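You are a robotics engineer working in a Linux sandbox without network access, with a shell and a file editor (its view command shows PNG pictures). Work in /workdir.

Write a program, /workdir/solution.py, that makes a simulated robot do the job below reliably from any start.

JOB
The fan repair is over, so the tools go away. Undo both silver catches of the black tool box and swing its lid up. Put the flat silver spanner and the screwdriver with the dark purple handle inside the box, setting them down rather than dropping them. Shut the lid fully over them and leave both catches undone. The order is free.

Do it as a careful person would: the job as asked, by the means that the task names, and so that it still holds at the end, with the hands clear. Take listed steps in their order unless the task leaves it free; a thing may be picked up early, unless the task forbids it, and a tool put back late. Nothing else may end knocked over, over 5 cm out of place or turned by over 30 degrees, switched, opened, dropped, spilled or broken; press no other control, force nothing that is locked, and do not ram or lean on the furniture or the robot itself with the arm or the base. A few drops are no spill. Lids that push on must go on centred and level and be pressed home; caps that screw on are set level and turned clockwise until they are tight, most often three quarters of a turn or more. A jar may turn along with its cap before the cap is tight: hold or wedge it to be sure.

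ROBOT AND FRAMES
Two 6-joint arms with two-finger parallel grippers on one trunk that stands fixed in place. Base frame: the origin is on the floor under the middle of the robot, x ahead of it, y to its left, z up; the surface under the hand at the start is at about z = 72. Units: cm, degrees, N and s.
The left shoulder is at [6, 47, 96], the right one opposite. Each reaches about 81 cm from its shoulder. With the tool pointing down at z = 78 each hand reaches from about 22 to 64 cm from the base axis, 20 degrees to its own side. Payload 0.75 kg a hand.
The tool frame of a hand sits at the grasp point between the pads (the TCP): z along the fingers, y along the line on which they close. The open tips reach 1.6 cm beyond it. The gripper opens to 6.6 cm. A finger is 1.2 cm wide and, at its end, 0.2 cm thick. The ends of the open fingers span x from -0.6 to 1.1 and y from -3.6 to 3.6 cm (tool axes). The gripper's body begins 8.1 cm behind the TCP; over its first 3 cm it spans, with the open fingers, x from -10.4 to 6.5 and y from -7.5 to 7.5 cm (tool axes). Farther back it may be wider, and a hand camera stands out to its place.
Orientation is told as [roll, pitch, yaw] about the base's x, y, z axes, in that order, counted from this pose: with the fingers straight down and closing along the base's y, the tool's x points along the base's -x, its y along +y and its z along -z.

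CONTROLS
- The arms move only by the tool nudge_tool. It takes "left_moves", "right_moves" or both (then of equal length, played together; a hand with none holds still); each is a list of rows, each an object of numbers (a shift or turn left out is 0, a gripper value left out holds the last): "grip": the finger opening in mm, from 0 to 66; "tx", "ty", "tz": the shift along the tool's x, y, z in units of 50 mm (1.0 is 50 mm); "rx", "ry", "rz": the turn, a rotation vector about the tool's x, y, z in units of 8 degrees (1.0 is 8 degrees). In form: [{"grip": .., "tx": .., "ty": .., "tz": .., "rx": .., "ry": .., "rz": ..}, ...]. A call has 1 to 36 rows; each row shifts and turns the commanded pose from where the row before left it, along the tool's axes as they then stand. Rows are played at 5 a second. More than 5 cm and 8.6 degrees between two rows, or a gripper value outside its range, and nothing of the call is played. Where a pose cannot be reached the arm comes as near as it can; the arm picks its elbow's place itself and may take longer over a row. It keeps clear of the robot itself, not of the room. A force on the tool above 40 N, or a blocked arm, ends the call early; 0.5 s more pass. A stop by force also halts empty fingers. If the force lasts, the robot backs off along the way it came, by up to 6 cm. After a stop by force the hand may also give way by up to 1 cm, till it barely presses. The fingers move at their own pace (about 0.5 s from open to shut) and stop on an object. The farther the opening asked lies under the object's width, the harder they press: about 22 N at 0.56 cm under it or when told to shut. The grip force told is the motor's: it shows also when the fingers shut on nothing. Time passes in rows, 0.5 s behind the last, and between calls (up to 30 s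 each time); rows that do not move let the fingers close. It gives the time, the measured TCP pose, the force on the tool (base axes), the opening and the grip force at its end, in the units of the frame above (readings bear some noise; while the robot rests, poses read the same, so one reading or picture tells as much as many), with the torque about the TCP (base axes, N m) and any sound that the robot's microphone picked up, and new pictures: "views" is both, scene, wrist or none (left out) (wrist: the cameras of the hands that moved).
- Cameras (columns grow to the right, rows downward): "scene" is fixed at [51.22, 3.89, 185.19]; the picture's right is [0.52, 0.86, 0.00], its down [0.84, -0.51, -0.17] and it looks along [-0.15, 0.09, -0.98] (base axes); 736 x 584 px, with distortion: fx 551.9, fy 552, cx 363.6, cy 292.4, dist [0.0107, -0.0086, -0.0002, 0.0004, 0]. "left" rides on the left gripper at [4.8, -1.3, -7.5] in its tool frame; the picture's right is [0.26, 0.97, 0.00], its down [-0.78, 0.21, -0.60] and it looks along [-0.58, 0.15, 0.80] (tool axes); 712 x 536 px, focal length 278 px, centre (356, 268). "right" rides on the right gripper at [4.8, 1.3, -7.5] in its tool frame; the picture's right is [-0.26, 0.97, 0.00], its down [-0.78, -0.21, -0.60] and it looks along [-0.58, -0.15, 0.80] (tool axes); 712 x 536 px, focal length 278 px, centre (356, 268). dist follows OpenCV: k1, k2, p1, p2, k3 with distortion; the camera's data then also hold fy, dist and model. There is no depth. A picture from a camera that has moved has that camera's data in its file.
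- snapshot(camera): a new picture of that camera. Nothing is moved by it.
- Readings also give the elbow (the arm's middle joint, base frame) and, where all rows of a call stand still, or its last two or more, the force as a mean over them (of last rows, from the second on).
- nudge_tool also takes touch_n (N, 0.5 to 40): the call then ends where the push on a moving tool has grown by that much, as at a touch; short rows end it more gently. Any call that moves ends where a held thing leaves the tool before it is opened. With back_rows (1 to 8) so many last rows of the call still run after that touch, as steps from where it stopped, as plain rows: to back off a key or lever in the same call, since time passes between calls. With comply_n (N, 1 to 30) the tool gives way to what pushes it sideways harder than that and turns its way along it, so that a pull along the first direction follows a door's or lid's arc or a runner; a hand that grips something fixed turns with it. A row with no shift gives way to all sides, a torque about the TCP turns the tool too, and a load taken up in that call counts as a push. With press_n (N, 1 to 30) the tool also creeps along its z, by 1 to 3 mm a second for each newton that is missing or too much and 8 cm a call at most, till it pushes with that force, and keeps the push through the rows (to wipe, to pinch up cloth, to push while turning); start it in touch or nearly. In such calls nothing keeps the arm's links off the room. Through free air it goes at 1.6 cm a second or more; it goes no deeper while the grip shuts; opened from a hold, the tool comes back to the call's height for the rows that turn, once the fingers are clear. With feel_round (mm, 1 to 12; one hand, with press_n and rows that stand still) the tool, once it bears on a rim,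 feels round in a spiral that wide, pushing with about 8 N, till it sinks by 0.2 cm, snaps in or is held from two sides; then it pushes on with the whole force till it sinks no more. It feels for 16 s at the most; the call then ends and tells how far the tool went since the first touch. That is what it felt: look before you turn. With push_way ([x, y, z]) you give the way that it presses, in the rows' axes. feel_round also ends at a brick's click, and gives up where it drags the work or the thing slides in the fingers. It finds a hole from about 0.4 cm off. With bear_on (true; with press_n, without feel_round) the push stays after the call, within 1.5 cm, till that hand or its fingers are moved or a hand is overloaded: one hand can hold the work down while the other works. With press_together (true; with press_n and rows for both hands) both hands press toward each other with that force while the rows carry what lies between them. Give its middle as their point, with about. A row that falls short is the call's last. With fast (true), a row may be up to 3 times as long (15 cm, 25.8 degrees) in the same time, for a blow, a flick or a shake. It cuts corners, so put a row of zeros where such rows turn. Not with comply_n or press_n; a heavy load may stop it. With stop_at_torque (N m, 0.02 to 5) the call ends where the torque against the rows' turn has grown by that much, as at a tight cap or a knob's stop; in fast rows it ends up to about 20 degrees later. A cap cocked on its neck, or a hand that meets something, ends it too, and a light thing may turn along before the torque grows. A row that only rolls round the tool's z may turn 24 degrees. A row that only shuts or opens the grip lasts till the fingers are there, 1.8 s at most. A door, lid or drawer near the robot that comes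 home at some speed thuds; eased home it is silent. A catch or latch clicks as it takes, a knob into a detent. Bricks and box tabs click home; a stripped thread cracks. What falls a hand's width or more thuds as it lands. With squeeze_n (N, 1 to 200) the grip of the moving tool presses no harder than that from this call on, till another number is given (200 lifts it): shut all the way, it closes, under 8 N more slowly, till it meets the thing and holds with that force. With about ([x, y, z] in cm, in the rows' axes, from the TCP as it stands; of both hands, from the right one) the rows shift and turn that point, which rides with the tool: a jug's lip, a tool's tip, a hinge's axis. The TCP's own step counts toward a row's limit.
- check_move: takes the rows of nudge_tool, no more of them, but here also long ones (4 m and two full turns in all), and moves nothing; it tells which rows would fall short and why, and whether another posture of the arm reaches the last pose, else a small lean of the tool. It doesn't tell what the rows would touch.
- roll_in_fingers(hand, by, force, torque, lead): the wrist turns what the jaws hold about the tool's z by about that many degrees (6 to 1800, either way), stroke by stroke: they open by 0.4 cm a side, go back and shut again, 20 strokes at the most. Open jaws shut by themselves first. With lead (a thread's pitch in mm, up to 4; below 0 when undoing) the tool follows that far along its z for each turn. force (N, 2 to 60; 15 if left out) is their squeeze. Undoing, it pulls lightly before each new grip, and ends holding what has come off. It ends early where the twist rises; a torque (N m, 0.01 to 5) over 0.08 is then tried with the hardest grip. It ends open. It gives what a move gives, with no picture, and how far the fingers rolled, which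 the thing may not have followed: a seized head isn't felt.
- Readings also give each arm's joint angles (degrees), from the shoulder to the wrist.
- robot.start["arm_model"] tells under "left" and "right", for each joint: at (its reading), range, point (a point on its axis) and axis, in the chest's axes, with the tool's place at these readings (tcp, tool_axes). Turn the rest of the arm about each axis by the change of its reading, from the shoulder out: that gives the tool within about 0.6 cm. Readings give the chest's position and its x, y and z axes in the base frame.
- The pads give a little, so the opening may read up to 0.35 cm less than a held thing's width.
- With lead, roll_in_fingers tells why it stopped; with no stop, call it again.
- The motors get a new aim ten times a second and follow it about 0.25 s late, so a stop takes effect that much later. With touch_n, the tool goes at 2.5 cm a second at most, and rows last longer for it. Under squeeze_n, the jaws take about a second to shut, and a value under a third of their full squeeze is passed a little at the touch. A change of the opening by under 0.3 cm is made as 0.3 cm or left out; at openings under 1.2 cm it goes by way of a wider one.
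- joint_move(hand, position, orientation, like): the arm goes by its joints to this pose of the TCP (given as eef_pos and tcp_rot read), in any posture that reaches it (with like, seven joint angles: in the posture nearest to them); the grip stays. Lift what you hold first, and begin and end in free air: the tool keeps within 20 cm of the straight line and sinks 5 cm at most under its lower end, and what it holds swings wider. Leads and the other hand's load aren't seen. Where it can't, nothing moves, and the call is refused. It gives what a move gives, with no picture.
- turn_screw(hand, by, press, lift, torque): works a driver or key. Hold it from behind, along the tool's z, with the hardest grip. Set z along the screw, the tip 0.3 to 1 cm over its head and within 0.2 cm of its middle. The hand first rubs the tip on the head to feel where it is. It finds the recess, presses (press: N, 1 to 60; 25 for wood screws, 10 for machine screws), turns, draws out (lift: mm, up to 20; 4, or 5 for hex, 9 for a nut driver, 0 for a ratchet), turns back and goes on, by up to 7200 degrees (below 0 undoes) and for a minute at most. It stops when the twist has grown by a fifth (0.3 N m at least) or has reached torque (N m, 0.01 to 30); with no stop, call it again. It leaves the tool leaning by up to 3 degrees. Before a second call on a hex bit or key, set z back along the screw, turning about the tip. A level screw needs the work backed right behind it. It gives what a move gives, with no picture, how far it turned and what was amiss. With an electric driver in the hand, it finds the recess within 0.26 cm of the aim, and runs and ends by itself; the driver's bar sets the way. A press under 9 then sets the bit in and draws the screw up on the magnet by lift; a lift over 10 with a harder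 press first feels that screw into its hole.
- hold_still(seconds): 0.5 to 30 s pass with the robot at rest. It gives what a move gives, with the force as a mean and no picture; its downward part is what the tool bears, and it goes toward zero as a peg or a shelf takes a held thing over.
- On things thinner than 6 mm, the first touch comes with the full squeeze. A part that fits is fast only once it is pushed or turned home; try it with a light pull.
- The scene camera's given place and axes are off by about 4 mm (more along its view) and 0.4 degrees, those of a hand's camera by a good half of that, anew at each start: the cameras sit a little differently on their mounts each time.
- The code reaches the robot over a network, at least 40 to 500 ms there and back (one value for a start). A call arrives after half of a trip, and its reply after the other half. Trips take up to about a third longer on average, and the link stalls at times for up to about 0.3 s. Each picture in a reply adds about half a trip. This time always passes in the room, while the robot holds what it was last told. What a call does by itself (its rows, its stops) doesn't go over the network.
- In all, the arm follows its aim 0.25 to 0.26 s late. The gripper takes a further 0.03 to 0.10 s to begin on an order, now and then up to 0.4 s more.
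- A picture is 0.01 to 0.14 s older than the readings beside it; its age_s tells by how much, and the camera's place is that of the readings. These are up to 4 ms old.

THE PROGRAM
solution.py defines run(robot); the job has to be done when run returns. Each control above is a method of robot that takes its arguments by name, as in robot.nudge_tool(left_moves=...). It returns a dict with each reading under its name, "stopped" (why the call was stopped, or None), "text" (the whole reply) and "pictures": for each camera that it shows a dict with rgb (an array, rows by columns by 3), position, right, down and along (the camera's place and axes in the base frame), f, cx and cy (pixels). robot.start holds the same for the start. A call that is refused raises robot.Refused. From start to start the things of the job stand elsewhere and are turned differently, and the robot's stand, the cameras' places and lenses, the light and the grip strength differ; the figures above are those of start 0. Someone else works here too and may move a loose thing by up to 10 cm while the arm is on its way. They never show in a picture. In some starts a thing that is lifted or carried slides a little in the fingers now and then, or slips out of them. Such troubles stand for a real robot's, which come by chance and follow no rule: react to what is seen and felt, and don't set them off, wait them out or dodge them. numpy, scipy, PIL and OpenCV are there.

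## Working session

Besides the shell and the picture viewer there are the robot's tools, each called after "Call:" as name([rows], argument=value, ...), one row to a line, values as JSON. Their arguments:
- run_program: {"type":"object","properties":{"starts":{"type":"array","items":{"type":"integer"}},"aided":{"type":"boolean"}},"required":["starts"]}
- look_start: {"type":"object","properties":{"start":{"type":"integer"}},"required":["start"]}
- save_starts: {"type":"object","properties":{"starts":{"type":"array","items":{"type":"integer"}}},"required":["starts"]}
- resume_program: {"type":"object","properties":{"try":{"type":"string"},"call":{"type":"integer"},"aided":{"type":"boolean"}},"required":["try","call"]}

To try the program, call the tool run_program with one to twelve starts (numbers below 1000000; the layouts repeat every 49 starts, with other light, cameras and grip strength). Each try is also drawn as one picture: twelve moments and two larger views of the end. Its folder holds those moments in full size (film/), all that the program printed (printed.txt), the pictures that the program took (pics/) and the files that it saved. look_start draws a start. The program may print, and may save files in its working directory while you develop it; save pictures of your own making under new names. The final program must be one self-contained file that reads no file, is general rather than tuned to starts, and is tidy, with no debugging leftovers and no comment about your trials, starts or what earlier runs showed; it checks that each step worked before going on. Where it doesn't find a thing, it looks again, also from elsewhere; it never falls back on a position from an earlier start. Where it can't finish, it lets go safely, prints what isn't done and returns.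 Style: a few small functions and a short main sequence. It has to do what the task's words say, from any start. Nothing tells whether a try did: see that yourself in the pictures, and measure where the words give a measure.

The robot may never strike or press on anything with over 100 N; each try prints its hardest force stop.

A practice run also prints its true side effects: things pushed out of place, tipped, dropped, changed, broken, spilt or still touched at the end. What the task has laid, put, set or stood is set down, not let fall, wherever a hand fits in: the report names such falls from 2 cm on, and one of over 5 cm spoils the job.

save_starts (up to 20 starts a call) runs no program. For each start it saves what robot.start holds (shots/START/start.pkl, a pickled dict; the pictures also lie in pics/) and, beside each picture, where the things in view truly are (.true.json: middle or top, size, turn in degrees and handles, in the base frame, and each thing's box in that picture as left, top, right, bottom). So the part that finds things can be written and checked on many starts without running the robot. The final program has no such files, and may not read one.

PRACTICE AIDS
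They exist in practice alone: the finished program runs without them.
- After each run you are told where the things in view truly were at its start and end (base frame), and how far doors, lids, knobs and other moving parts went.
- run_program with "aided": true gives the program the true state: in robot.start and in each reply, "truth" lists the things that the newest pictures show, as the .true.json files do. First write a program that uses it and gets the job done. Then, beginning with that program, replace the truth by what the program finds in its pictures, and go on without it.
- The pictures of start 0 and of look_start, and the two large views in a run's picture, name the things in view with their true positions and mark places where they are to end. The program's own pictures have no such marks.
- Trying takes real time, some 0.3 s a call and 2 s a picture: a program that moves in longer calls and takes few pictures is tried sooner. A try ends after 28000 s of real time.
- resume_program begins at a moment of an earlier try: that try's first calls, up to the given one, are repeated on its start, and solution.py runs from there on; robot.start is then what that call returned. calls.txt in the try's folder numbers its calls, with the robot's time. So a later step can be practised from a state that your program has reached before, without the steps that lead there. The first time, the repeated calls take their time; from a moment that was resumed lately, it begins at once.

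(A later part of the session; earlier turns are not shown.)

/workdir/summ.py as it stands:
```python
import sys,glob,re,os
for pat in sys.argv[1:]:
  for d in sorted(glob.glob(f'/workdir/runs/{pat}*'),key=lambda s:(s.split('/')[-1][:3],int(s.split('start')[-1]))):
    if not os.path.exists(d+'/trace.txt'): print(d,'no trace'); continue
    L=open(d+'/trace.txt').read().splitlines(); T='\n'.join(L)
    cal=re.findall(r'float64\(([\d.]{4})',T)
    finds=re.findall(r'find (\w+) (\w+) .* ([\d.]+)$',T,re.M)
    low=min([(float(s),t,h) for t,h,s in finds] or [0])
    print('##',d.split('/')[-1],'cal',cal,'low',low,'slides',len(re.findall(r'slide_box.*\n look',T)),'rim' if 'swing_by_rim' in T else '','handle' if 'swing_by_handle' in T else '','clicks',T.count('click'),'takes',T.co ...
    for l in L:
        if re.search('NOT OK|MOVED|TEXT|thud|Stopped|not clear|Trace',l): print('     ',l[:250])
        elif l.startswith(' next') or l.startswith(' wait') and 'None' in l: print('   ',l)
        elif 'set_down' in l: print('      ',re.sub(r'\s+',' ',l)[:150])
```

Call:
run_program(starts=[26,17,10,5,18,19,22,23], aided=true)

```text
start 26: the program ran to its end; ended at 1279 s after 315 calls; force stops 0; side effects: none; picture: runs/038_start26/film.png
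truly, at the start (base frame, cm): left tool box catch middle [59.1, -31.1, 84.3], turned to 0.0 degrees (shut 0.0, open 100.0); right tool box catch middle [60.7, -8.7, 84.3], turned to 0.0 degrees (shut 0.0, open 100.0); tool box lid middle [48.7, -19.1, 88.7], turned to -0.0 degrees (shut 0.0, open 105.0); spanner middle [41.3, 23.0, 72.4], turned -147.0 degrees; tool box middle [48.6, -19.1, 78.1], turned 86.0 degrees; cross-head screwdriver middle [26.7, -14.8, 73.5], turned 67.0 degrees
truly, at the end (base frame, cm): left tool box catch middle [61.2, -31.5, 81.4], turned to 100.0 degrees (shut 0.0, open 100.0); right tool box catch middle [62.7, -9.1, 81.4], turned to 100.0 degrees (shut 0.0, open 100.0); tool box lid middle [49.5, -19.5, 88.7], turned to -0.0 degrees (shut 0.0, open 105.0); spanner middle [46.8, -16.3, 72.8], turned 70.0 degrees; tool box middle [49.5, -19.5, 78.1], turned 86.0 degrees; cross-head screwdriver middle [45.6, -25.3, 73.7], turned -124.0 degrees
truly, parts that move: left tool box catch turns from 0 (shut) to 100 (open) degrees: 0 at the start, 0 to 100 on the way, 100 at the end; right tool box catch turns from 0 (shut) to 100 (open) degrees: 0 at the start, 0 to 100 on the way, 100 at the end; tool box lid turns from 0 (shut) to 105 (open) degrees: -0 at the start, -0 to 105 on the way, -0 at the end; rim ring clip turns from 0 (shut) to 80 (open) degrees: 80 at the start, 80 to 80 on the way, 80 at the end
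Both tools are in the box, the lid is shut and the catches are undone.

start 17: the program ran to its end; ended at 456 s after 150 calls; force stops 0; side effects: none; picture: runs/038_start17/film.png
truly, at the start (base frame, cm): left tool box catch middle [44.6, 6.2, 84.3], turned to 0.0 degrees (shut 0.0, open 100.0); right tool box catch middle [44.6, -16.2, 84.3], turned to 0.0 degrees (shut 0.0, open 100.0); tool box lid middle [55.8, -5.0, 88.7], turned to -0.0 degrees (shut 0.0, open 105.0); spanner middle [38.2, 25.3, 72.4], turned -43.0 degrees; tool box middle [55.9, -5.0, 78.1], turned -90.0 degrees; cross-head screwdriver middle [39.0, -6.5, 73.5], turned -113.0 degrees
truly, at the end (base frame, cm): left tool box catch middle [43.4, 5.4, 81.4], turned to 100.0 degrees (shut 0.0, open 100.0); right tool box catch middle [43.9, -17.0, 81.4], turned to 100.0 degrees (shut 0.0, open 100.0); tool box lid middle [56.1, -5.5, 88.7], turned to -0.0 degrees (shut 0.0, open 105.0); spanner middle [57.9, -14.7, 72.8], turned -74.0 degrees; tool box middle [56.1, -5.5, 78.1], turned -89.0 degrees; cross-head screwdriver middle [56.2, -1.6, 73.7], turned 150.0 degrees
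truly, parts that move: left tool box catch turns from 0 (shut) to 100 (open) degrees: 0 at the start, 0 to 100 on the way, 100 at the end; right tool box catch turns from 0 (shut) to 100 (open) degrees: 0 at the start, 0 to 100 on the way, 100 at the end; tool box lid turns from 0 (shut) to 105 (open) degrees: -0 at the start, -0 to 105 on the way, -0 at the end; right table drawer slides from 0 (shut) to 300 (open) mm: 0 at the start, 0 to 0 on the way, 0 at the end
Both tools are in the box, the lid is shut and the catches are undone.

start 10: the program ran to its end; ended at 547 s after 178 calls; force stops 0; side effects: none; picture: runs/038_start10/film.png
truly, at the start (base frame, cm): left tool box catch middle [40.5, -1.6, 84.3], turned to 0.0 degrees (shut 0.0, open 100.0); right tool box catch middle [39.3, -24.0, 84.3], turned to 0.0 degrees (shut 0.0, open 100.0); tool box lid middle [51.1, -13.4, 88.7], turned to -0.0 degrees (shut 0.0, open 105.0); spanner middle [32.4, 26.3, 72.4], turned -5.0 degrees; tool box middle [51.2, -13.4, 78.1], turned -93.0 degrees; cross-head screwdriver middle [30.8, -8.3, 73.5], turned -118.0 degrees
truly, at the end (base frame, cm): left tool box catch middle [38.2, -2.2, 81.4], turned to 99.9 degrees (shut 0.0, open 100.0); right tool box catch middle [37.7, -24.5, 81.4], turned to 100.0 degrees (shut 0.0, open 100.0); tool box lid middle [50.4, -13.6, 88.7], turned to -0.0 degrees (shut 0.0, open 105.0); spanner middle [51.8, -11.9, 72.8], turned -17.0 degrees; tool box middle [50.5, -13.6, 78.1], turned -91.0 degrees; cross-head screwdriver middle [53.5, -18.7, 73.7], turned -106.0 degrees
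truly, parts that move: left tool box catch turns from 0 (shut) to 100 (open) degrees: 0 at the start, 0 to 100 on the way, 99.9 at the end; right tool box catch turns from 0 (shut) to 100 (open) degrees: 0 at the start, 0 to 100 on the way, 100 at the end; tool box lid turns from 0 (shut) to 105 (open) degrees: -0 at the start, -0 to 105 on the way, -0 at the end; right table drawer slides from 0 (shut) to 300 (open) mm: 0 at the start, 0 to 0 on the way, 0 at the end; left table drawer slides from 0 (shut) to 300 (open) mm: 0 at the start, 0 to 0 on the way, 0 at the end
Both tools are in the box, the lid is shut and the catches are undone.

start 5: the program ran to its end; ended at 442 s after 130 calls; force stops 0; side effects: none; picture: runs/038_start5/film.png
truly, at the start (base frame, cm): left tool box catch middle [38.5, 1.3, 84.3], turned to 0.0 degrees (shut 0.0, open 100.0); right tool box catch middle [40.0, -21.1, 84.3], turned to 0.0 degrees (shut 0.0, open 100.0); tool box lid middle [50.4, -9.1, 88.7], turned to -0.0 degrees (shut 0.0, open 105.0); spanner middle [38.6, 30.8, 72.4], turned -32.0 degrees; tool box middle [50.5, -9.1, 78.1], turned -86.0 degrees; cross-head screwdriver middle [30.0, 9.3, 73.5], turned -103.0 degrees
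truly, at the end (base frame, cm): left tool box catch middle [37.2, 0.5, 81.4], turned to 100.0 degrees (shut 0.0, open 100.0); right tool box catch middle [39.3, -21.8, 81.4], turned to 100.0 degrees (shut 0.0, open 100.0); tool box lid middle [50.7, -9.5, 88.7], turned to -0.0 degrees (shut 0.0, open 105.0); spanner middle [51.0, -7.3, 72.8], turned 171.0 degrees; tool box middle [50.7, -9.5, 78.1], turned -85.0 degrees
truly, parts that move: left tool box catch turns from 0 (shut) to 100 (open) degrees: 0 at the start, 0 to 100 on the way, 100 at the end; right tool box catch turns from 0 (shut) to 100 (open) degrees: 0 at the start, 0 to 100 on the way, 100 at the end; tool box lid turns from 0 (shut) to 105 (open) degrees: -0 at the start, -0 to 105 on the way, -0 at the end; right table drawer slides from 0 (shut) to 300 (open) mm: 0 at the start, 0 to 0 on the way, 0 at the end; rim ring clip turns from 0 (shut) to 80 (open) degrees: 80 at the start, 80 to 80 on the way, 80 at the end
Both tools are in the box, the lid is shut and the catches are undone.

start 18: the program ran to its end; ended at 459 s after 153 calls; force stops 0; side effects: none; picture: runs/038_start18/film.png
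truly, at the start (base frame, cm): left tool box catch middle [39.6, 6.2, 84.3], turned to 0.0 degrees (shut 0.0, open 100.0); right tool box catch middle [39.6, -16.2, 84.3], turned to 0.0 degrees (shut 0.0, open 100.0); tool box lid middle [50.8, -5.0, 88.7], turned to -0.0 degrees (shut 0.0, open 105.0); spanner middle [31.6, 30.7, 72.4], turned 151.0 degrees; tool box middle [50.9, -5.0, 78.1], turned -90.0 degrees; cross-head screwdriver middle [30.1, 5.5, 73.5], turned 37.0 degrees
truly, at the end (base frame, cm): left tool box catch middle [38.1, 5.2, 81.4], turned to 100.0 degrees (shut 0.0, open 100.0); right tool box catch middle [38.7, -17.2, 81.4], turned to 100.0 degrees (shut 0.0, open 100.0); tool box lid middle [50.8, -5.7, 88.7], turned to -0.0 degrees (shut 0.0, open 105.0); spanner middle [54.3, -8.3, 72.8], turned 77.0 degrees; tool box middle [50.9, -5.7, 78.1], turned -89.0 degrees; cross-head screwdriver middle [50.6, -4.2, 74.4], turned 153.0 degrees
truly, parts that move: left tool box catch turns from 0 (shut) to 100 (open) degrees: 0 at the start, 0 to 100 on the way, 100 at the end; right tool box catch turns from 0 (shut) to 100 (open) degrees: 0 at the start, 0 to 100 on the way, 100 at the end; tool box lid turns from 0 (shut) to 105 (open) degrees: -0 at the start, -0 to 105 on the way, -0 at the end
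Both tools are in the box, the lid is shut and the catches are undone.

start 19: the program ran to its end; ended at 380 s after 113 calls; force stops 0; side effects: none; picture: runs/038_start19/film.png
truly, at the start (base frame, cm): left tool box catch middle [39.6, 11.2, 84.3], turned to 0.0 degrees (shut 0.0, open 100.0); right tool box catch middle [39.6, -11.2, 84.3], turned to 0.0 degrees (shut 0.0, open 100.0); tool box lid middle [50.8, 0.0, 88.7], turned to -0.0 degrees (shut 0.0, open 105.0); spanner middle [42.2, 35.3, 72.4], turned 97.0 degrees; tool box middle [50.9, 0.0, 78.1], turned -90.0 degrees; cross-head screwdriver middle [33.8, 6.3, 73.5], turned -71.0 degrees
truly, at the end (base frame, cm): left tool box catch middle [37.7, 10.0, 81.4], turned to 100.0 degrees (shut 0.0, open 100.0); right tool box catch middle [38.3, -12.4, 81.4], turned to 100.0 degrees (shut 0.0, open 100.0); tool box lid middle [50.4, -0.9, 88.7], turned to -0.0 degrees (shut 0.0, open 105.0); spanner middle [50.1, 0.5, 72.8], turned -28.0 degrees; tool box middle [50.5, -0.9, 78.1], turned -89.0 degrees
truly, parts that move: left tool box catch turns from 0 (shut) to 100 (open) degrees: 0 at the start, 0 to 100 on the way, 100 at the end; right tool box catch turns from 0 (shut) to 100 (open) degrees: 0 at the start, 0 to 100 on the way, 100 at the end; tool box lid turns from 0 (shut) to 105 (open) degrees: -0 at the start, -0 to 105 on the way, -0 at the end; right table drawer slides from 0 (shut) to 300 (open) mm: 0 at the start, 0 to 0 on the way, 0 at the end; left table drawer slides from 0 (shut) to 300 (open) mm: 0 at the start, 0 to 0 on the way, 0 at the end; rim ring clip turns from 0 (shut) to 80 (open) degrees: 80 at the start, 80 to 80 on the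 way, 80 at the end
Both tools are in the box, the lid is shut and the catches are undone.

start 22: the program ran to its end; ended at 476 s after 142 calls; force stops 0; side effects: none; picture: runs/038_start22/film.png
truly, at the start (base frame, cm): left tool box catch middle [39.9, 5.0, 84.3], turned to 0.0 degrees (shut 0.0, open 100.0); right tool box catch middle [40.1, -17.4, 84.3], turned to 0.0 degrees (shut 0.0, open 100.0); tool box lid middle [51.2, -6.1, 88.7], turned to -0.0 degrees (shut 0.0, open 105.0); spanner middle [43.1, 27.4, 72.4], turned -132.0 degrees; tool box middle [51.3, -6.1, 78.1], turned -90.0 degrees; cross-head screwdriver middle [28.6, -3.5, 73.5], turned 117.0 degrees
truly, at the end (base frame, cm): left tool box catch middle [38.5, 3.6, 81.4], turned to 100.0 degrees (shut 0.0, open 100.0); right tool box catch middle [39.6, -18.8, 81.4], turned to 100.0 degrees (shut 0.0, open 100.0); tool box lid middle [51.5, -6.9, 88.7], turned to -0.0 degrees (shut 0.0, open 105.0); spanner middle [55.2, -6.7, 72.8], turned 64.0 degrees; tool box middle [51.6, -6.9, 78.1], turned -87.0 degrees; cross-head screwdriver middle [51.2, -12.0, 73.9], turned -102.0 degrees
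truly, parts that move: left tool box catch turns from 0 (shut) to 100 (open) degrees: 0 at the start, 0 to 100 on the way, 100 at the end; right tool box catch turns from 0 (shut) to 100 (open) degrees: 0 at the start, 0 to 100 on the way, 100 at the end; tool box lid turns from 0 (shut) to 105 (open) degrees: -0 at the start, -0 to 105 on the way, -0 at the end; right table drawer slides from 0 (shut) to 300 (open) mm: 0 at the start, 0 to 0 on the way, 0 at the end; left table drawer slides from 0 (shut) to 300 (open) mm: 0 at the start, 0 to 0 on the way, 0 at the end; rim ring clip turns from 0 (shut) to 80 (open) degrees: 80 at the start, 80 to 80 on the way, 80 at the end
Both tools are in the box, the lid is shut and the catches are undone.

start 23: the program ran to its end; ended at 433 s after 142 calls; force stops 0; side effects: none; picture: runs/038_start23/film.png
truly, at the start (base frame, cm): left tool box catch middle [41.3, -1.9, 84.3], turned to 0.0 degrees (shut 0.0, open 100.0); right tool box catch middle [43.8, -24.1, 84.3], turned to 0.0 degrees (shut 0.0, open 100.0); tool box lid middle [53.7, -11.7, 88.7], turned to -0.0 degrees (shut 0.0, open 105.0); spanner middle [48.3, 21.0, 72.4], turned 146.0 degrees; tool box middle [53.8, -11.7, 78.1], turned -84.0 degrees; cross-head screwdriver middle [30.5, -16.3, 73.5], turned -104.0 degrees
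truly, at the end (base frame, cm): left tool box catch middle [40.1, -3.0, 81.4], turned to 100.0 degrees (shut 0.0, open 100.0); right tool box catch middle [43.3, -25.1, 81.4], turned to 100.0 degrees (shut 0.0, open 100.0); tool box lid middle [54.0, -12.3, 88.7], turned to -0.0 degrees (shut 0.0, open 105.0); spanner middle [58.0, -10.7, 72.8], turned 69.0 degrees; tool box middle [54.1, -12.3, 78.1], turned -82.0 degrees; cross-head screwdriver middle [58.0, -14.9, 74.3], turned -96.0 degrees
truly, parts that move: left tool box catch turns from 0 (shut) to 100 (open) degrees: 0 at the start, 0 to 100 on the way, 100 at the end; right tool box catch turns from 0 (shut) to 100 (open) degrees: 0 at the start, 0 to 100 on the way, 100 at the end; tool box lid turns from 0 (shut) to 105 (open) degrees: -0 at the start, -0 to 105 on the way, -0 at the end; right table drawer slides from 0 (shut) to 300 (open) mm: 0 at the start, 0 to 0 on the way, 0 at the end; left table drawer slides from 0 (shut) to 300 (open) mm: 0 at the start, 0 to 0 on the way, 0 at the end; rim ring clip turns from 0 (shut) to 80 (open) degrees: 80 at the start, 80 to 80 on the way, 80 at the end
Both tools are in the box, the lid is shut and the catches are undone.
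```

```bash
cd /workdir && python summ.py 038; for s in 5 19; do grep -n "set_down" runs/038_start$s/trace.txt | cut -c1-200; done
```

```text
## 038_start5 cal ['0.56'] low (0.61, 'scr', 'None') slides 0 rim  clicks 2 takes 6 sets 3
     next spa l [  0 180] 0 -> [50. 30. 72.] -80 0 5s
        set_down l 274.2 err [ 0.2 0. -0. ] gap 3.35 ner [50.7, 29.9, 72.4] 100.0 t1 ver [30.0, 9.3, 73.5] -103.0 t0 
     next spa l [-20   0] 0 -> [50.5 -6.1 72.4] -9 -30 7s
        set_down l 326.8 err [ 0.1 -0.5 0.5] gap 3.3 ner [50.9, -7.4, 72.8] 171.0 t1 ver [30.0, 9.3, 73.5] -103.0 t0 
     next scr r [ 30 180] 10 -> [ 53.2 -13.3  72.4] -99 10 10s
        set_down r 384.6 err [0.2 0.1 0.1] gap 4.45 ner [50.9, -7.4, 72.8] 171.0 t1 ver [53.1, -14.5, 73.6] -99.0 t31 
## 038_start10 cal ['0.88'] low (0.5, 'scr', 'None') slides 0 rim  clicks 3 takes 10 sets 4
     next spa l [10  0] 0 -> [30.  8. 72.] 80 0 8s
        set_down l 267.9 err [ 0.1 -0.1 -0. ] gap 3.25 ner [30.0, 8.8, 72.4] 81.0 t1 ver [30.8, -8.3, 73.5] -118.0 t0 
     next spa r [-10   0] 0 -> [ 50.5 -12.4  72.4] 163 -10 5s
     next spa l [  0 180] 0 -> [30.  8. 72.] -100 0 6s
        set_down l 359.5 err [ 0.2 -0.2 0. ] gap 3.28 ner [30.1, 7.9, 72.4] -99.0 t1 ver [30.8, -8.3, 73.5] -118.0 t0 
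     next spa r [ 10 180] 0 -> [ 50.5 -12.4  72.4] -16 10 6s
        set_down r 412.3 err [0.3 0.3 0.2] gap 3.25 ner [51.6, -11.8, 72.8] -18.0 t1 ver [30.8, -8.3, 73.5] -118.0 t0 
     next scr r [ 10 180] 30 -> [ 52.4 -18.5  72.4] -106 10 4s
        set_down r 463.8 err [0.3 0. 0.1] gap 4.37 ner [51.6, -11.8, 72.8] -18.0 t1 ver [53.3, -18.6, 73.7] -107.0 t31 
## 038_start17 cal ['0.80'] low (0.62, 'scr', 'None') slides 0 rim  clicks 2 takes 6 sets 3
     next spa l [0 0] 0 -> [34.  0. 72.] -100 0 4s
        set_down l 293.1 err [ 0. -0. -0.] gap 3.24 ner [34.2, -0.6, 72.4] -99.0 t1 ver [39.0, -6.5, 73.5] -113.0 t0 
     next spa r [ 10 180] 0 -> [ 57.4 -14.2  72.4] -73 10 4s
      TEXT ['right_force: [-13.2, -7.9, 0.2]', 'right_grip_force: 25.6', 'stopped in row 7 (right hand): the held thing left the tool; the commanded pose is now the measured one'] [ 30.  60.  52.   9.  55. -82.]
         come_down r 341.3 err [0.4 0.2 0.8] gap 0.0 ner [58.3, -14.7, 72.8] -73.0 t1 ver [39.0, -6.5, 73.5] -113.0 t0  NOT OK stopped in row 7 (right hand): the held thing left the tool; the commanded pose is now the measured one
        set_down r 343.1 err [0.2 0.2 0.9] gap 3.31 ner [57.8, -14.9, 72.8] -74.0 t1 ver [39.0, -6.5, 73.5] -113.0 t0 
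     next scr r [ 10 180] 15 -> [56.1 -3.7 72.4] 151 -30 8s
        set_down r 399.7 err [0.3 0.4 0.4] gap 4.37 ner [57.9, -14.8, 72.8] -74.0 t1 ver [56.2, -1.7, 73.7] 150.0 t90 
## 038_start18 cal ['0.59'] low (0.59, 'scr', 'None') slides 0 rim  clicks 2 takes 8 sets 3
     next spa l [-10 180] 0 -> [30. -8. 72.] -100 0 6s
     next spa l [  0 180] 0 -> [32. -6. 72.] 40 -10 5s
        set_down l 298.6 err [ 0.2 -0.3 0.3] gap 3.25 ner [32.1, -6.5, 72.4] 42.0 t1 ver [30.1, 5.5, 73.5] 37.0 t0 
     next spa r [-10   0] 0 -> [54.4 -8.6 72.4] 76 -10 4s
        set_down r 352.7 err [0.3 0.1 0.1] gap 3.36 ner [54.2, -8.4, 72.8] 77.0 t1 ver [30.1, 5.5, 73.5] 37.0 t0 
     next scr r [0 0] -10 -> [51.2 -4.2 72.4] 151 -20 5s
        set_down r 406.6 err [0.4 0.5 0.3] gap 4.34 ner [54.5, -8.2, 72.8] 77.0 t1 ver [50.8, -4.0, 74.4] 153.0 t29 
## 038_start19 cal ['0.49'] low (0.5, 'scr', 'None') slides 0 rim  clicks 2 takes 4 sets 2
     next spa l [-20   0] 0 -> [50.5  0.5 72.4] -29 -10 5s
        set_down l 268.4 err [-0.1 -0.6 0.2] gap 3.29 ner [50.4, 0.5, 72.8] -29.0 t1 ver [33.8, 6.3, 73.5] -71.0 t0 
     next scr r [ 10 180] 35 -> [51.6 -8.5 72.4] -89 10 11s
        set_down r 325.4 err [0.4 0.1 0.2] gap 4.37 ner [50.4, 0.5, 72.8] -29.0 t1 ver [52.6, -8.6, 73.5] -87.0 t28 
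## 038_start22 cal ['0.54'] low (0.8, 'scr', 'None') slides 0 rim  clicks 2 takes 6 sets 3
     next spa l [  0 180] 0 -> [28. 14. 72.] -100 0 10s
        set_down l 295.8 err [ 0.3 -0. 0. ] gap 3.3 ner [28.1, 13.2, 72.4] 80.0 t1 ver [28.6, -3.5, 73.5] 117.0 t0 
     next spa r [ 20 180] 0 -> [54.7 -6.1 72.4] -117 10 14s
        set_down r 359.5 err [0.2 0.1 0.1] gap 3.25 ner [55.0, -6.7, 72.8] 63.0 t1 ver [28.6, -3.5, 73.5] 117.0 t0 
     next scr r [10  0] 0 -> [ 53.  -12.2  72.4] -102 10 5s
        set_down r 418.2 err [0.4 0.3 0.2] gap 4.39 ner [55.0, -6.7, 72.8] 63.0 t1 ver [52.6, -12.3, 74.5] -107.0 t41 
      MOVED cross-head screwdriver [ 52.6 -12.3  74.5] [ 51.  -12.   73.9] go_up 421.6
## 038_start23 cal ['0.59'] low (0.75, 'spa', 'None') slides 0 rim  clicks 2 takes 6 sets 3
     next spa l [10  0] 0 -> [36.  8. 72.] -160 0 6s
        set_down l 262.9 err [ 0.2 -0.2 -0. ] gap 3.3 ner [36.5, 8.0, 72.4] 22.0 t1 ver [30.5, -16.3, 73.5] -104.0 t0 
     next spa r [20  0] 0 -> [ 57.3 -12.   72.4] -112 10 6s
        set_down r 328.0 err [0.5 0.3 0.5] gap 3.33 ner [57.8, -10.7, 72.8] 69.0 t1 ver [30.5, -16.3, 73.5] -104.0 t0 
     next scr r [10  0] -5 -> [ 57.7 -15.   72.4] -97 20 3s
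        set_down r 377.9 err [0.4 0.2 0.3] gap 4.42 ner [57.9, -10.7, 72.8] 69.0 t1 ver [57.9, -14.9, 74.3] -97.0 t28 
## 038_start26 cal ['0.56'] low (0.76, 'scr', 'None') slides 6  handle clicks 2 takes 8 sets 4
     next scr r [30  0] 0 -> [30.  8. 72.] -100 0 22s
        set_down r 183.8 err [0.1 0.2 0.1] gap 4.38 ner [41.3, 23.0, 72.4] -147.0 t1 ver [29.2, 8.3, 73.3] -100.0 t30 
      MOVED tool box [ 47.7 -19.   78.1] [ 38.9 -19.2  78.1] slide_box 289.4
      MOVED tool box [ 37.7 -19.2  78.1] [ 46.9 -19.2  78.1] slide_box 344.2
     wait spa None 10s
     wait spa None 8s
     wait spa None 8s
     next spa l [0 0] 0 -> [28. 16. 72.] -100 0 7s
        set_down l 535.7 err [ 0.2 -0.4 0. ] gap 3.27 ner [27.9, 16.0, 72.4] 81.0 t1 ver [30.1, 7.9, 73.3] -107.0 t30 
     next spa r [ 30 180] 0 -> [ 49.5 -14.9  72.4] -117 -20 10s
        set_down r 602.4 err [-0.1 0.2 -0.2] gap 3.25 ner [48.6, -15.4, 72.8] 62.0 t1 ver [30.1, 7.9, 73.3] -107.0 t30 
     next scr r [ 20 180] 15 -> [ 47.3 -20.6  72.4] -132 -20 12s
     next scr r [ 20 180] 15 -> [ 47.2 -20.6  72.4] -132 -20 12s
     next scr r [ 20 180] 15 -> [ 47.2 -20.6  72.4] -132 -20 11s
     next scr r [ 20 180] 15 -> [ 47.3 -20.6  72.4] -132 -20 11s
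     next scr r [ 20 180] 15 -> [ 47.3 -20.6  72.4] -132 -20 12s
     next scr r [ 20 180] 15 -> [ 47.3 -20.6  72.4] -132 -20 13s
     next scr r [ 20 180] 15 -> [ 47.3 -20.6  72.4] -132 -20 14s
     next scr r [ 20 180] 15 -> [ 47.3 -20.6  72.4] -132 -20 14s
     next scr r [ 20 180] 15 -> [ 47.3 -20.6  72.4] -132 -20 12s
     next scr r [ 20 180] 15 -> [ 47.3 -20.6  72.4] -132 -20 12s
         swing_by_handle r 999.0 err [-0.1  0.2  0. ] gap 2.21 l 100.0 r 100.0 lid -0.0 box [50.1, -18.9, 78.1] 78.0 t0 heard: thud 
      MOVED spanner [ 48.2 -15.4  72.8] [ 50.7 -16.   72.8] slide_box 1051.2
     next scr r [ 30 180] 15 -> [ 49.3 -25.9  72.4] -126 -30 12s
      MOVED tape measure [46.3 -9.7 75.7] [ 48.2 -10.6  75.7] travel 1141.6
      MOVED pliers [ 55.4 -11.8  73.2] [ 57.4 -11.8  73.2] travel 1141.6
      MOVED masking tape [ 47.9 -29.7  73.6] [ 51.7 -30.3  73.6] travel 1177.3
        set_down r 1188.4 err [0. 0.5 0.4] gap 4.37 ner [50.5, -16.0, 72.8] 67.0 t1 ver [48.7, -24.9, 73.7] -127.0 t30 
      MOVED spanner [ 50.  -16.   72.8] [ 46.8 -16.3  72.8] slide_box 1269.5
      MOVED tool box [ 52.5 -19.3  78.1] [ 49.5 -19.5  78.1] slide_box 1269.5
      MOVED cross-head screwdriver [ 48.3 -24.9  73.7] [ 45.6 -25.3  73.7] slide_box 1269.5
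      MOVED tape measure [ 47.6 -10.6  75.7] [ 44.2 -11.   75.7] slide_box 1269.5
      MOVED pliers [ 57.  -11.8  73.2] [ 53.6 -11.8  73.2] slide_box 1269.5
      MOVED masking tape [ 51.6 -30.9  73.6] [ 49.3 -31.2  73.6] slide_box 1269.5
39:   set_down l 274.2 err [ 0.2  0.  -0. ] gap 3.35 ner [50.7, 29.9, 72.4] 100.0 t1 ver [30.0, 9.3, 73.5] -103.0 t0  
48:   set_down l 326.8 err [ 0.1 -0.5  0.5] gap 3.3 ner [50.9, -7.4, 72.8] 171.0 t1 ver [30.0, 9.3, 73.5] -103.0 t0  
57:   set_down r 384.6 err [0.2 0.1 0.1] gap 4.45 ner [50.9, -7.4, 72.8] 171.0 t1 ver [53.1, -14.5, 73.6] -99.0 t31  
38:   set_down l 268.4 err [-0.1 -0.6  0.2] gap 3.29 ner [50.4, 0.5, 72.8] -29.0 t1 ver [33.8, 6.3, 73.5] -71.0 t0  
47:   set_down r 325.4 err [0.4 0.1 0.2] gap 4.37 ner [50.4, 0.5, 72.8] -29.0 t1 ver [52.6, -8.6, 73.5] -87.0 t28  
```

View /workdir/runs/038_start26/film.png

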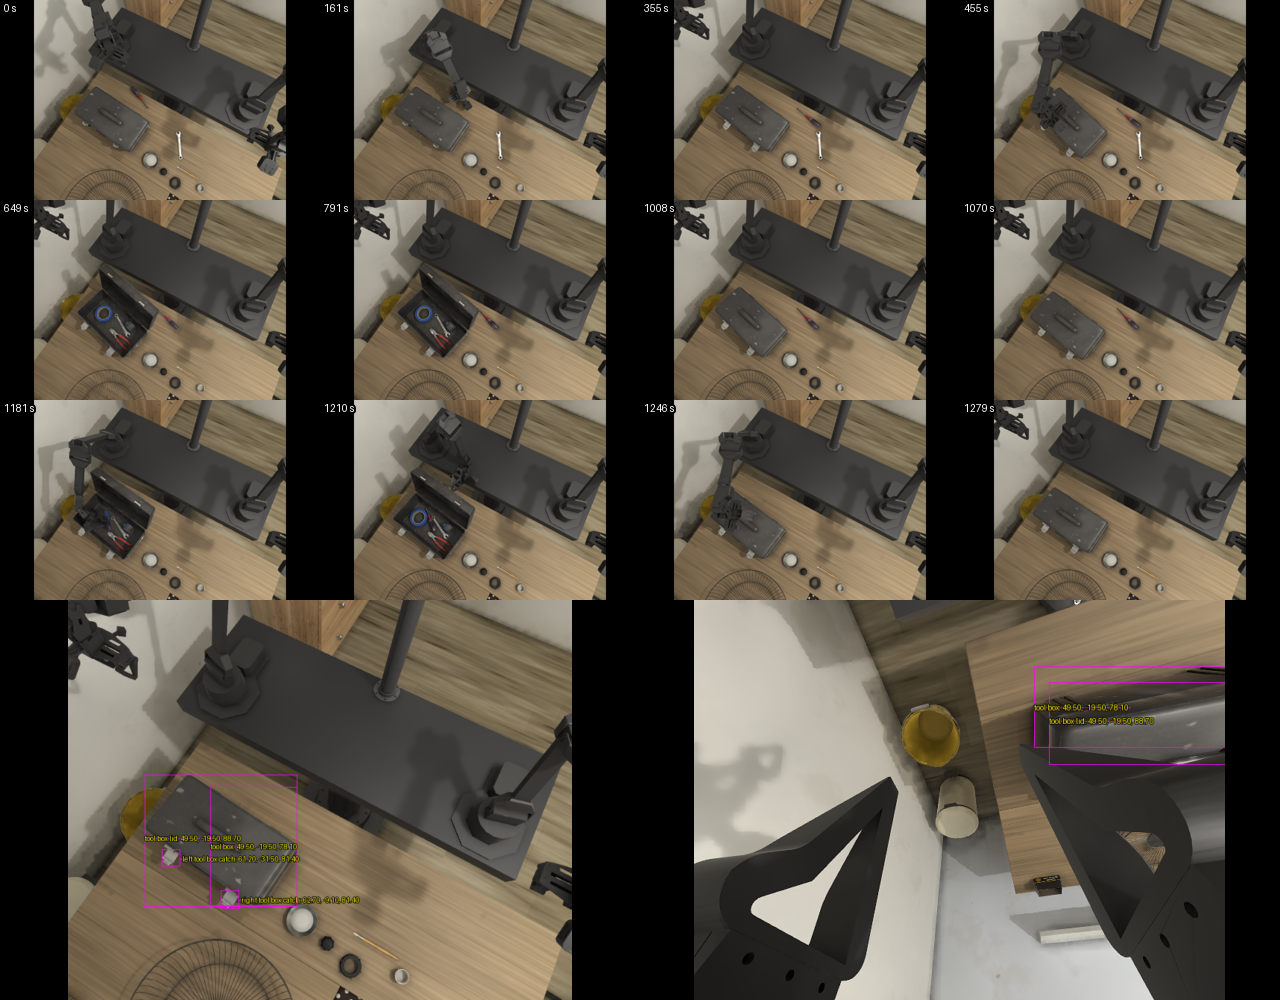

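```bash
cd /workdir && grep -n "" runs/038_start26/trace.txt | sed -n 45,100p | cut -c1-200; echo; sed -n 8,200p runs/038_start10/trace.txt | cut -c1-200
```

```text
45: find spa None [41.7 23.5 33. ] 1.11
46: wait spa None 8s
47: wait spa None 8s
48: wait spa l [0 0] 0 -> [28. 16. 72.] -100 0 11s
49:   slide_box r 415.6 err [-0.2  0.1 -0.2] gap 6.57 l 100.0 r 100.0 lid -0.0 box [50.7, -18.8, 78.1] 77.0 t0  
50:   slide_box r 419.1 err [-0.  -0.2 -0.1] gap 6.55 l 100.0 r 100.0 lid -0.0 box [50.7, -18.8, 78.1] 77.0 t0  
51: look [ 51.06 -18.38 -12.87] 0 [0.86, 0.31]
52: wait spa l [0 0] 0 -> [28. 16. 72.] -100 0 9s
53: find spa None [41.7 23.5 33. ] 1.11
54: wait spa l [0 0] 0 -> [28. 16. 72.] -100 0 9s
55: find scr None [ 29.7   8.8 261. ] 0.8
56: wait scr r [ 20 180] 15 -> [ 49.1 -27.2  72.4] -57 0 4s
57:   swing_by_handle r 462.1 err [-0.1  0.  -0.1] gap 2.21 l 100.0 r 100.0 lid 0.7 box [50.7, -18.8, 78.1] 77.0 t0  
58:   swing_by_handle r 469.7 err [ 0.1 -0.1 -0.2] gap 2.21 l 100.0 r 100.0 lid 44.4 box [50.6, -18.8, 78.1] 77.0 t0  
59:   swing_by_handle r 477.1 err [ 0.  -0.3 -0.2] gap 2.21 l 100.0 r 100.0 lid 102.5 box [50.5, -18.8, 78.1] 77.0 t0  
60:   swing_by_handle r 478.4 err [-0.2  0.2 -0. ] gap 5.49 l 100.0 r 100.0 lid 103.3 box [50.5, -18.8, 78.1] 77.0 t0  
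61:saved s4 t 489.4
62:== open the lid [ 50.84 -18.28 -12.5 ]
63: find spa None [41.7 23.5 33. ] 1.11
64: next spa l [0 0] 0 -> [28. 16. 72.] -100 0 7s
65: find spa l [41.9 23.6 33. ] 1.59
66:   come_down l 512.7 err [ 0.1 -0.1  0.3] gap 3.34 ner [41.3, 23.0, 72.4] -147.0 t1 ver [29.2, 8.3, 73.3] -100.0 t30  
67:   take_up l 514.0 err [ 0.   0.  -0.1] gap 3.3 ner [41.3, 23.0, 72.4] -147.0 t1 ver [29.2, 8.3, 73.3] -100.0 t30  
68:   take_up l 515.4 err [ 0.1 -0.   0. ] gap 1.24 ner [41.3, 22.9, 72.5] -147.0 t1 ver [29.2, 8.3, 73.3] -100.0 t30  
69:   come_down l 533.4 err [ 0.1 -0.3  0.3] gap 1.24 ner [27.8, 16.1, 72.4] 80.0 t1 ver [29.2, 8.2, 73.3] -101.0 t30  
70:   set_down l 535.7 err [ 0.2 -0.4  0. ] gap 3.27 ner [27.9, 16.0, 72.4] 81.0 t1 ver [30.1, 7.9, 73.3] -107.0 t30  
71: find spa l [ 28.7  17.9 258. ] 1.16
72: find spa None [28.4 16.6 81. ] 1.11
73: next spa r [ 30 180] 0 -> [ 49.5 -14.9  72.4] -117 -20 10s
74: find spa r [ 28.3  16.1 261. ] 1.8
75:   come_down r 574.9 err [-0.   0.3  0.2] gap 3.23 ner [27.9, 16.0, 72.4] 81.0 t1 ver [30.1, 7.9, 73.3] -107.0 t30  
76:   take_up r 576.4 err [0.  0.2 0.1] gap 3.23 ner [27.9, 16.0, 72.4] 81.0 t1 ver [30.1, 7.9, 73.3] -107.0 t30  
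77:   take_up r 577.8 err [-0.   0.   0.2] gap 1.24 ner [27.8, 15.9, 72.4] 81.0 t1 ver [30.1, 7.9, 73.3] -107.0 t30  
78:   come_down r 600.1 err [0.  0.1 0.5] gap 1.24 ner [48.7, -15.4, 73.1] 62.0 t19 ver [30.1, 7.9, 73.3] -107.0 t30  
79:   set_down r 602.4 err [-0.1  0.2 -0.2] gap 3.25 ner [48.6, -15.4, 72.8] 62.0 t1 ver [30.1, 7.9, 73.3] -107.0 t30  
80: find spa r [ 49.4 -14.6  60. ] 1.22
81: find scr None [ 30.6   8.2 255. ] 0.78
82: next scr r [ 20 180] 15 -> [ 47.3 -20.6  72.4] -132 -20 12s
83: find scr r [ 30.5   8.6 252. ] 1.0
84: find scr None [ 30.6   8.2 255. ] 0.78
85: next scr r [ 20 180] 15 -> [ 47.2 -20.6  72.4] -132 -20 12s
86: find scr r [ 30.5   8.6 252. ] 0.95
87: find scr None [ 30.6   8.2 255. ] 0.78
88: next scr r [ 20 180] 15 -> [ 47.2 -20.6  72.4] -132 -20 11s
89: find scr r [ 30.5   8.6 252. ] 0.99
90: find scr None [ 30.6   8.2 255. ] 0.78
91: next scr r [ 20 180] 15 -> [ 47.3 -20.6  72.4] -132 -20 11s
92: find scr r [ 30.5   8.6 252. ] 1.02
93: find scr None [ 30.6   8.2 255. ] 0.78
94: next scr r [ 20 180] 15 -> [ 47.3 -20.6  72.4] -132 -20 12s
95: find scr r [ 30.5   8.6 252. ] 0.99
96: find scr None [ 30.6   8.2 255. ] 0.78
97: next scr r [ 20 180] 15 -> [ 47.3 -20.6  72.4] -132 -20 13s
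98: find scr r [ 30.5   8.6 252. ] 1.02
99: find scr None [ 30.6   8.2 255. ] 0.78
100: next scr r [ 20 180] 15 -> [ 47.3 -20.6  72.4] -132 -20 14s

 find spa None [ 32.4  26.2 354. ] 1.11
 wait spa l [10  0] 0 -> [30.  8. 72.] -80 0 8s
 find scr None [ 30.8  -8.5 243. ] 0.59
 wait scr r [  0 180] 40 -> [ 51.2 -13.9  72.4] 87 0 4s
saved s2 t 106.2
== clear the tools out of the way [ 51.15 -13.87 177.5 ]
   undo_catch r 146.3 err [0.  0.3 0.5] gap 0.0 l 99.9 r 0.0 lid -0.0 box [51.2, -13.4, 78.1] -93.0 t0 heard: click 
   undo_catch r 147.7 err [-0.   0.1  0.1] gap 0.0 l 99.9 r 0.0 lid -0.0 box [51.2, -13.4, 78.1] -93.0 t0  
   undo_catch r 169.4 err [ 0.   0.1 -0.1] gap 0.0 l 99.9 r 99.9 lid -0.0 box [51.2, -13.4, 78.1] -93.0 t0 heard: click 
saved s3 t 173.8
== undo the catches [ 51.17 -13.86 177.4 ]
 find spa None [ 32.4  26.2 354. ] 1.11
 wait spa l [0 0] 0 -> [30.  8. 72.] -80 0 8s
 find scr None [ 30.8  -8.5 246. ] 0.57
 wait scr r [  0 180] 35 -> [ 51.2 -13.9  72.4] 87 0 4s
   swing_by_rim r 202.7 err [-0.1  0.  -0.5] gap 6.59 l 100.0 r 99.9 lid 0.3 box [51.2, -13.4, 78.1] -93.0 t0  
   swing_by_rim r 210.2 err [-0.2  0.1 -0.4] gap 6.59 l 100.0 r 100.0 lid 16.0 box [51.2, -13.4, 78.1] -93.0 t0  
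   swing_by_rim r 217.6 err [ 0.  -0.1 -0.2] gap 1.05 l 100.0 r 100.0 lid 79.1 box [50.1, -13.5, 78.1] -92.0 t0  
   swing_by_rim r 224.4 err [-0.   0.   0.2] gap 3.97 l 100.0 r 100.0 lid 105.0 box [50.3, -13.5, 78.1] -92.0 t0  
 look [ 50.49 -13.94 178.28] 105 [0.6, 0.92]
saved s4 t 230.5
== open the lid [ 50.49 -13.94 178.28]
 find spa None [ 32.4  26.2 354. ] 1.12
 next spa l [10  0] 0 -> [30.  8. 72.] 80 0 8s
 find spa l [ 32.4  26.  174. ] 1.61
   come_down l 249.9 err [-0.   0.1  0.3] gap 3.3 ner [32.4, 26.3, 72.4] -5.0 t1 ver [30.8, -8.3, 73.5] -118.0 t0  
   take_up l 251.1 err [-0.1  0.1 -0.1] gap 3.3 ner [32.4, 26.3, 72.4] -5.0 t1 ver [30.8, -8.3, 73.5] -118.0 t0  
   take_up l 252.4 err [-0.  -0.1  0. ] gap 1.26 ner [32.6, 26.4, 72.5] -5.0 t1 ver [30.8, -8.3, 73.5] -118.0 t0  
   come_down l 265.6 err [ 0.2 -0.   0.2] gap 1.26 ner [30.0, 8.9, 72.4] 81.0 t1 ver [30.8, -8.3, 73.5] -118.0 t0  
   set_down l 267.9 err [ 0.1 -0.1 -0. ] gap 3.25 ner [30.0, 8.8, 72.4] 81.0 t1 ver [30.8, -8.3, 73.5] -118.0 t0  
 find spa l [ 30.3   8.5 261. ] 1.52
 find spa None [ 30.    8.6 258. ] 0.88
 next spa r [-10   0] 0 -> [ 50.5 -12.4  72.4] 163 -10 5s
 find spa r [30.3  9.3 81. ] 1.69
   come_down r 302.3 err [-0.3 -0.2  0.3] gap 3.38 ner [36.9, 13.2, 72.4] 80.0 t1 ver [30.8, -8.3, 73.5] -118.0 t0  
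   take_up r 303.6 err [-0.  0. -0.] gap 3.36 ner [36.9, 13.2, 72.4] 80.0 t1 ver [30.8, -8.3, 73.5] -118.0 t0  
   take_up r 304.8 err [-0.2 -0.  -0.1] gap 0.0 ner [36.9, 13.2, 72.4] 80.0 t1 ver [30.8, -8.3, 73.5] -118.0 t0  
 find spa None [ 36.9  12.9 261. ] 0.95
 next spa l [  0 180] 0 -> [30.  8. 72.] -100 0 6s
 find spa l [ 37.1  12.6 258. ] 1.17
   come_down l 339.8 err [ 0.1 -0.2  0.4] gap 3.3 ner [36.9, 13.2, 72.4] 80.0 t1 ver [30.8, -8.3, 73.5] -118.0 t0  
   take_up l 341.1 err [ 0.  0. -0.] gap 3.25 ner [36.9, 13.2, 72.4] 80.0 t1 ver [30.8, -8.3, 73.5] -118.0 t0  
   take_up l 342.4 err [ 0.1 -0.  -0. ] gap 1.26 ner [37.1, 13.1, 72.4] 79.0 t1 ver [30.8, -8.3, 73.5] -118.0 t0  
   come_down l 357.4 err [ 0.2 -0.1  0.2] gap 1.26 ner [30.1, 7.9, 72.4] -99.0 t1 ver [30.8, -8.3, 73.5] -118.0 t0  
   set_down l 359.5 err [ 0.2 -0.2  0. ] gap 3.28 ner [30.1, 7.9, 72.4] -99.0 t1 ver [30.8, -8.3, 73.5] -118.0 t0  
 find spa l [30.2  8.  81. ] 1.55
 find spa None [30.1  8.2 81. ] 0.85
 next spa r [ 10 180] 0 -> [ 50.5 -12.4  72.4] -16 10 6s
 find spa r [30.4  8.4 81. ] 1.69
   come_down r 394.2 err [0.  0.3 0.4] gap 3.32 ner [30.1, 7.9, 72.4] -99.0 t1 ver [30.8, -8.3, 73.5] -118.0 t0  
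   take_up r 395.5 err [ 0.1 -0.  -0.1] gap 3.32 ner [30.1, 7.9, 72.4] -99.0 t1 ver [30.8, -8.3, 73.5] -118.0 t0  
   take_up r 396.7 err [ 0.  -0.  -0.1] gap 1.24 ner [30.2, 7.9, 72.4] -98.0 t1 ver [30.8, -8.3, 73.5] -118.0 t0  
   come_down r 410.1 err [-0.   0.3  0.2] gap 1.24 ner [51.6, -12.0, 73.1] -17.0 t10 ver [30.8, -8.3, 73.5] -118.0 t0  
   set_down r 412.3 err [0.3 0.3 0.2] gap 3.25 ner [51.6, -11.8, 72.8] -18.0 t1 ver [30.8, -8.3, 73.5] -118.0 t0  
 find spa r [ 50.9 -12.1 159. ] 0.71
 find scr None [ 30.8  -8.5 246. ] 0.5
 next scr r [ 10 180] 30 -> [ 52.4 -18.5  72.4] -106 10 4s
 find scr r [ 31.1  -8.  240. ] 1.41
   come_down r 441.9 err [-0.1  0.2  0.7] gap 4.39 ner [51.6, -11.8, 72.8] -18.0 t1 ver [30.8, -8.3, 73.5] -118.0 t0  
   take_up r 443.1 err [-0.1  0.1  0.5] gap 4.41 ner [51.6, -11.8, 72.8] -18.0 t1 ver [30.8, -8.3, 73.5] -118.0 t0  
   take_up r 445.6 err [0.1 0.1 0.2] gap 2.83 ner [51.6, -11.8, 72.8] -18.0 t1 ver [31.0, -8.5, 73.4] -119.0 t1  
   come_down r 461.5 err [0.3 0.4 1. ] gap 2.83 ner [51.6, -11.8, 72.8] -18.0 t1 ver [52.8, -18.5, 74.3] -106.0 t21  
   set_down r 463.8 err [0.3 0.  0.1] gap 4.37 ner [51.6, -11.8, 72.8] -18.0 t1 ver [53.3, -18.6, 73.7] -107.0 t31  
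 find scr r [ 53.4 -18.6 249. ] 1.16
saved s5 t 474.3
== put the tools in [ 50.51 -13.95 178.2 ]
   swing_by_rim r 492.6 err [-0.   0.1 -0.3] gap 1.07 l 44.8 r 100.0 lid 71.0 box [50.9, -13.4, 78.1] -92.0 t0  
   swing_by_rim r 500.1 err [ 0.2 -0.2 -0.1] gap 6.34 l 44.9 r 100.0 lid 11.4 box [50.6, -13.6, 78.1] -91.0 t0  
   swing_by_rim r 507.5 err [ 0.2 -0.2  0.1] gap 6.59 l 44.9 r 100.0 lid -0.0 box [50.5, -13.6, 78.1] -91.0 t0  
   swing_by_rim r 509.7 err [ 0.2 -0.2  0.1] gap 6.59 l 44.9 r 100.0 lid -0.0 box [50.5, -13.6, 78.1] -91.0 t0  
   undo_catch r 540.9 err [-0.1  0.1  0.2] gap 0.0 l 99.9 r 100.0 lid -0.0 box [50.5, -13.6, 78.1] -91.0 t0 heard: click 
saved s6 t 547.1
== shut the lid [ 50.5  -14.09 179.16]
Both tools are in the box, the lid is shut and the catches are undone.
```

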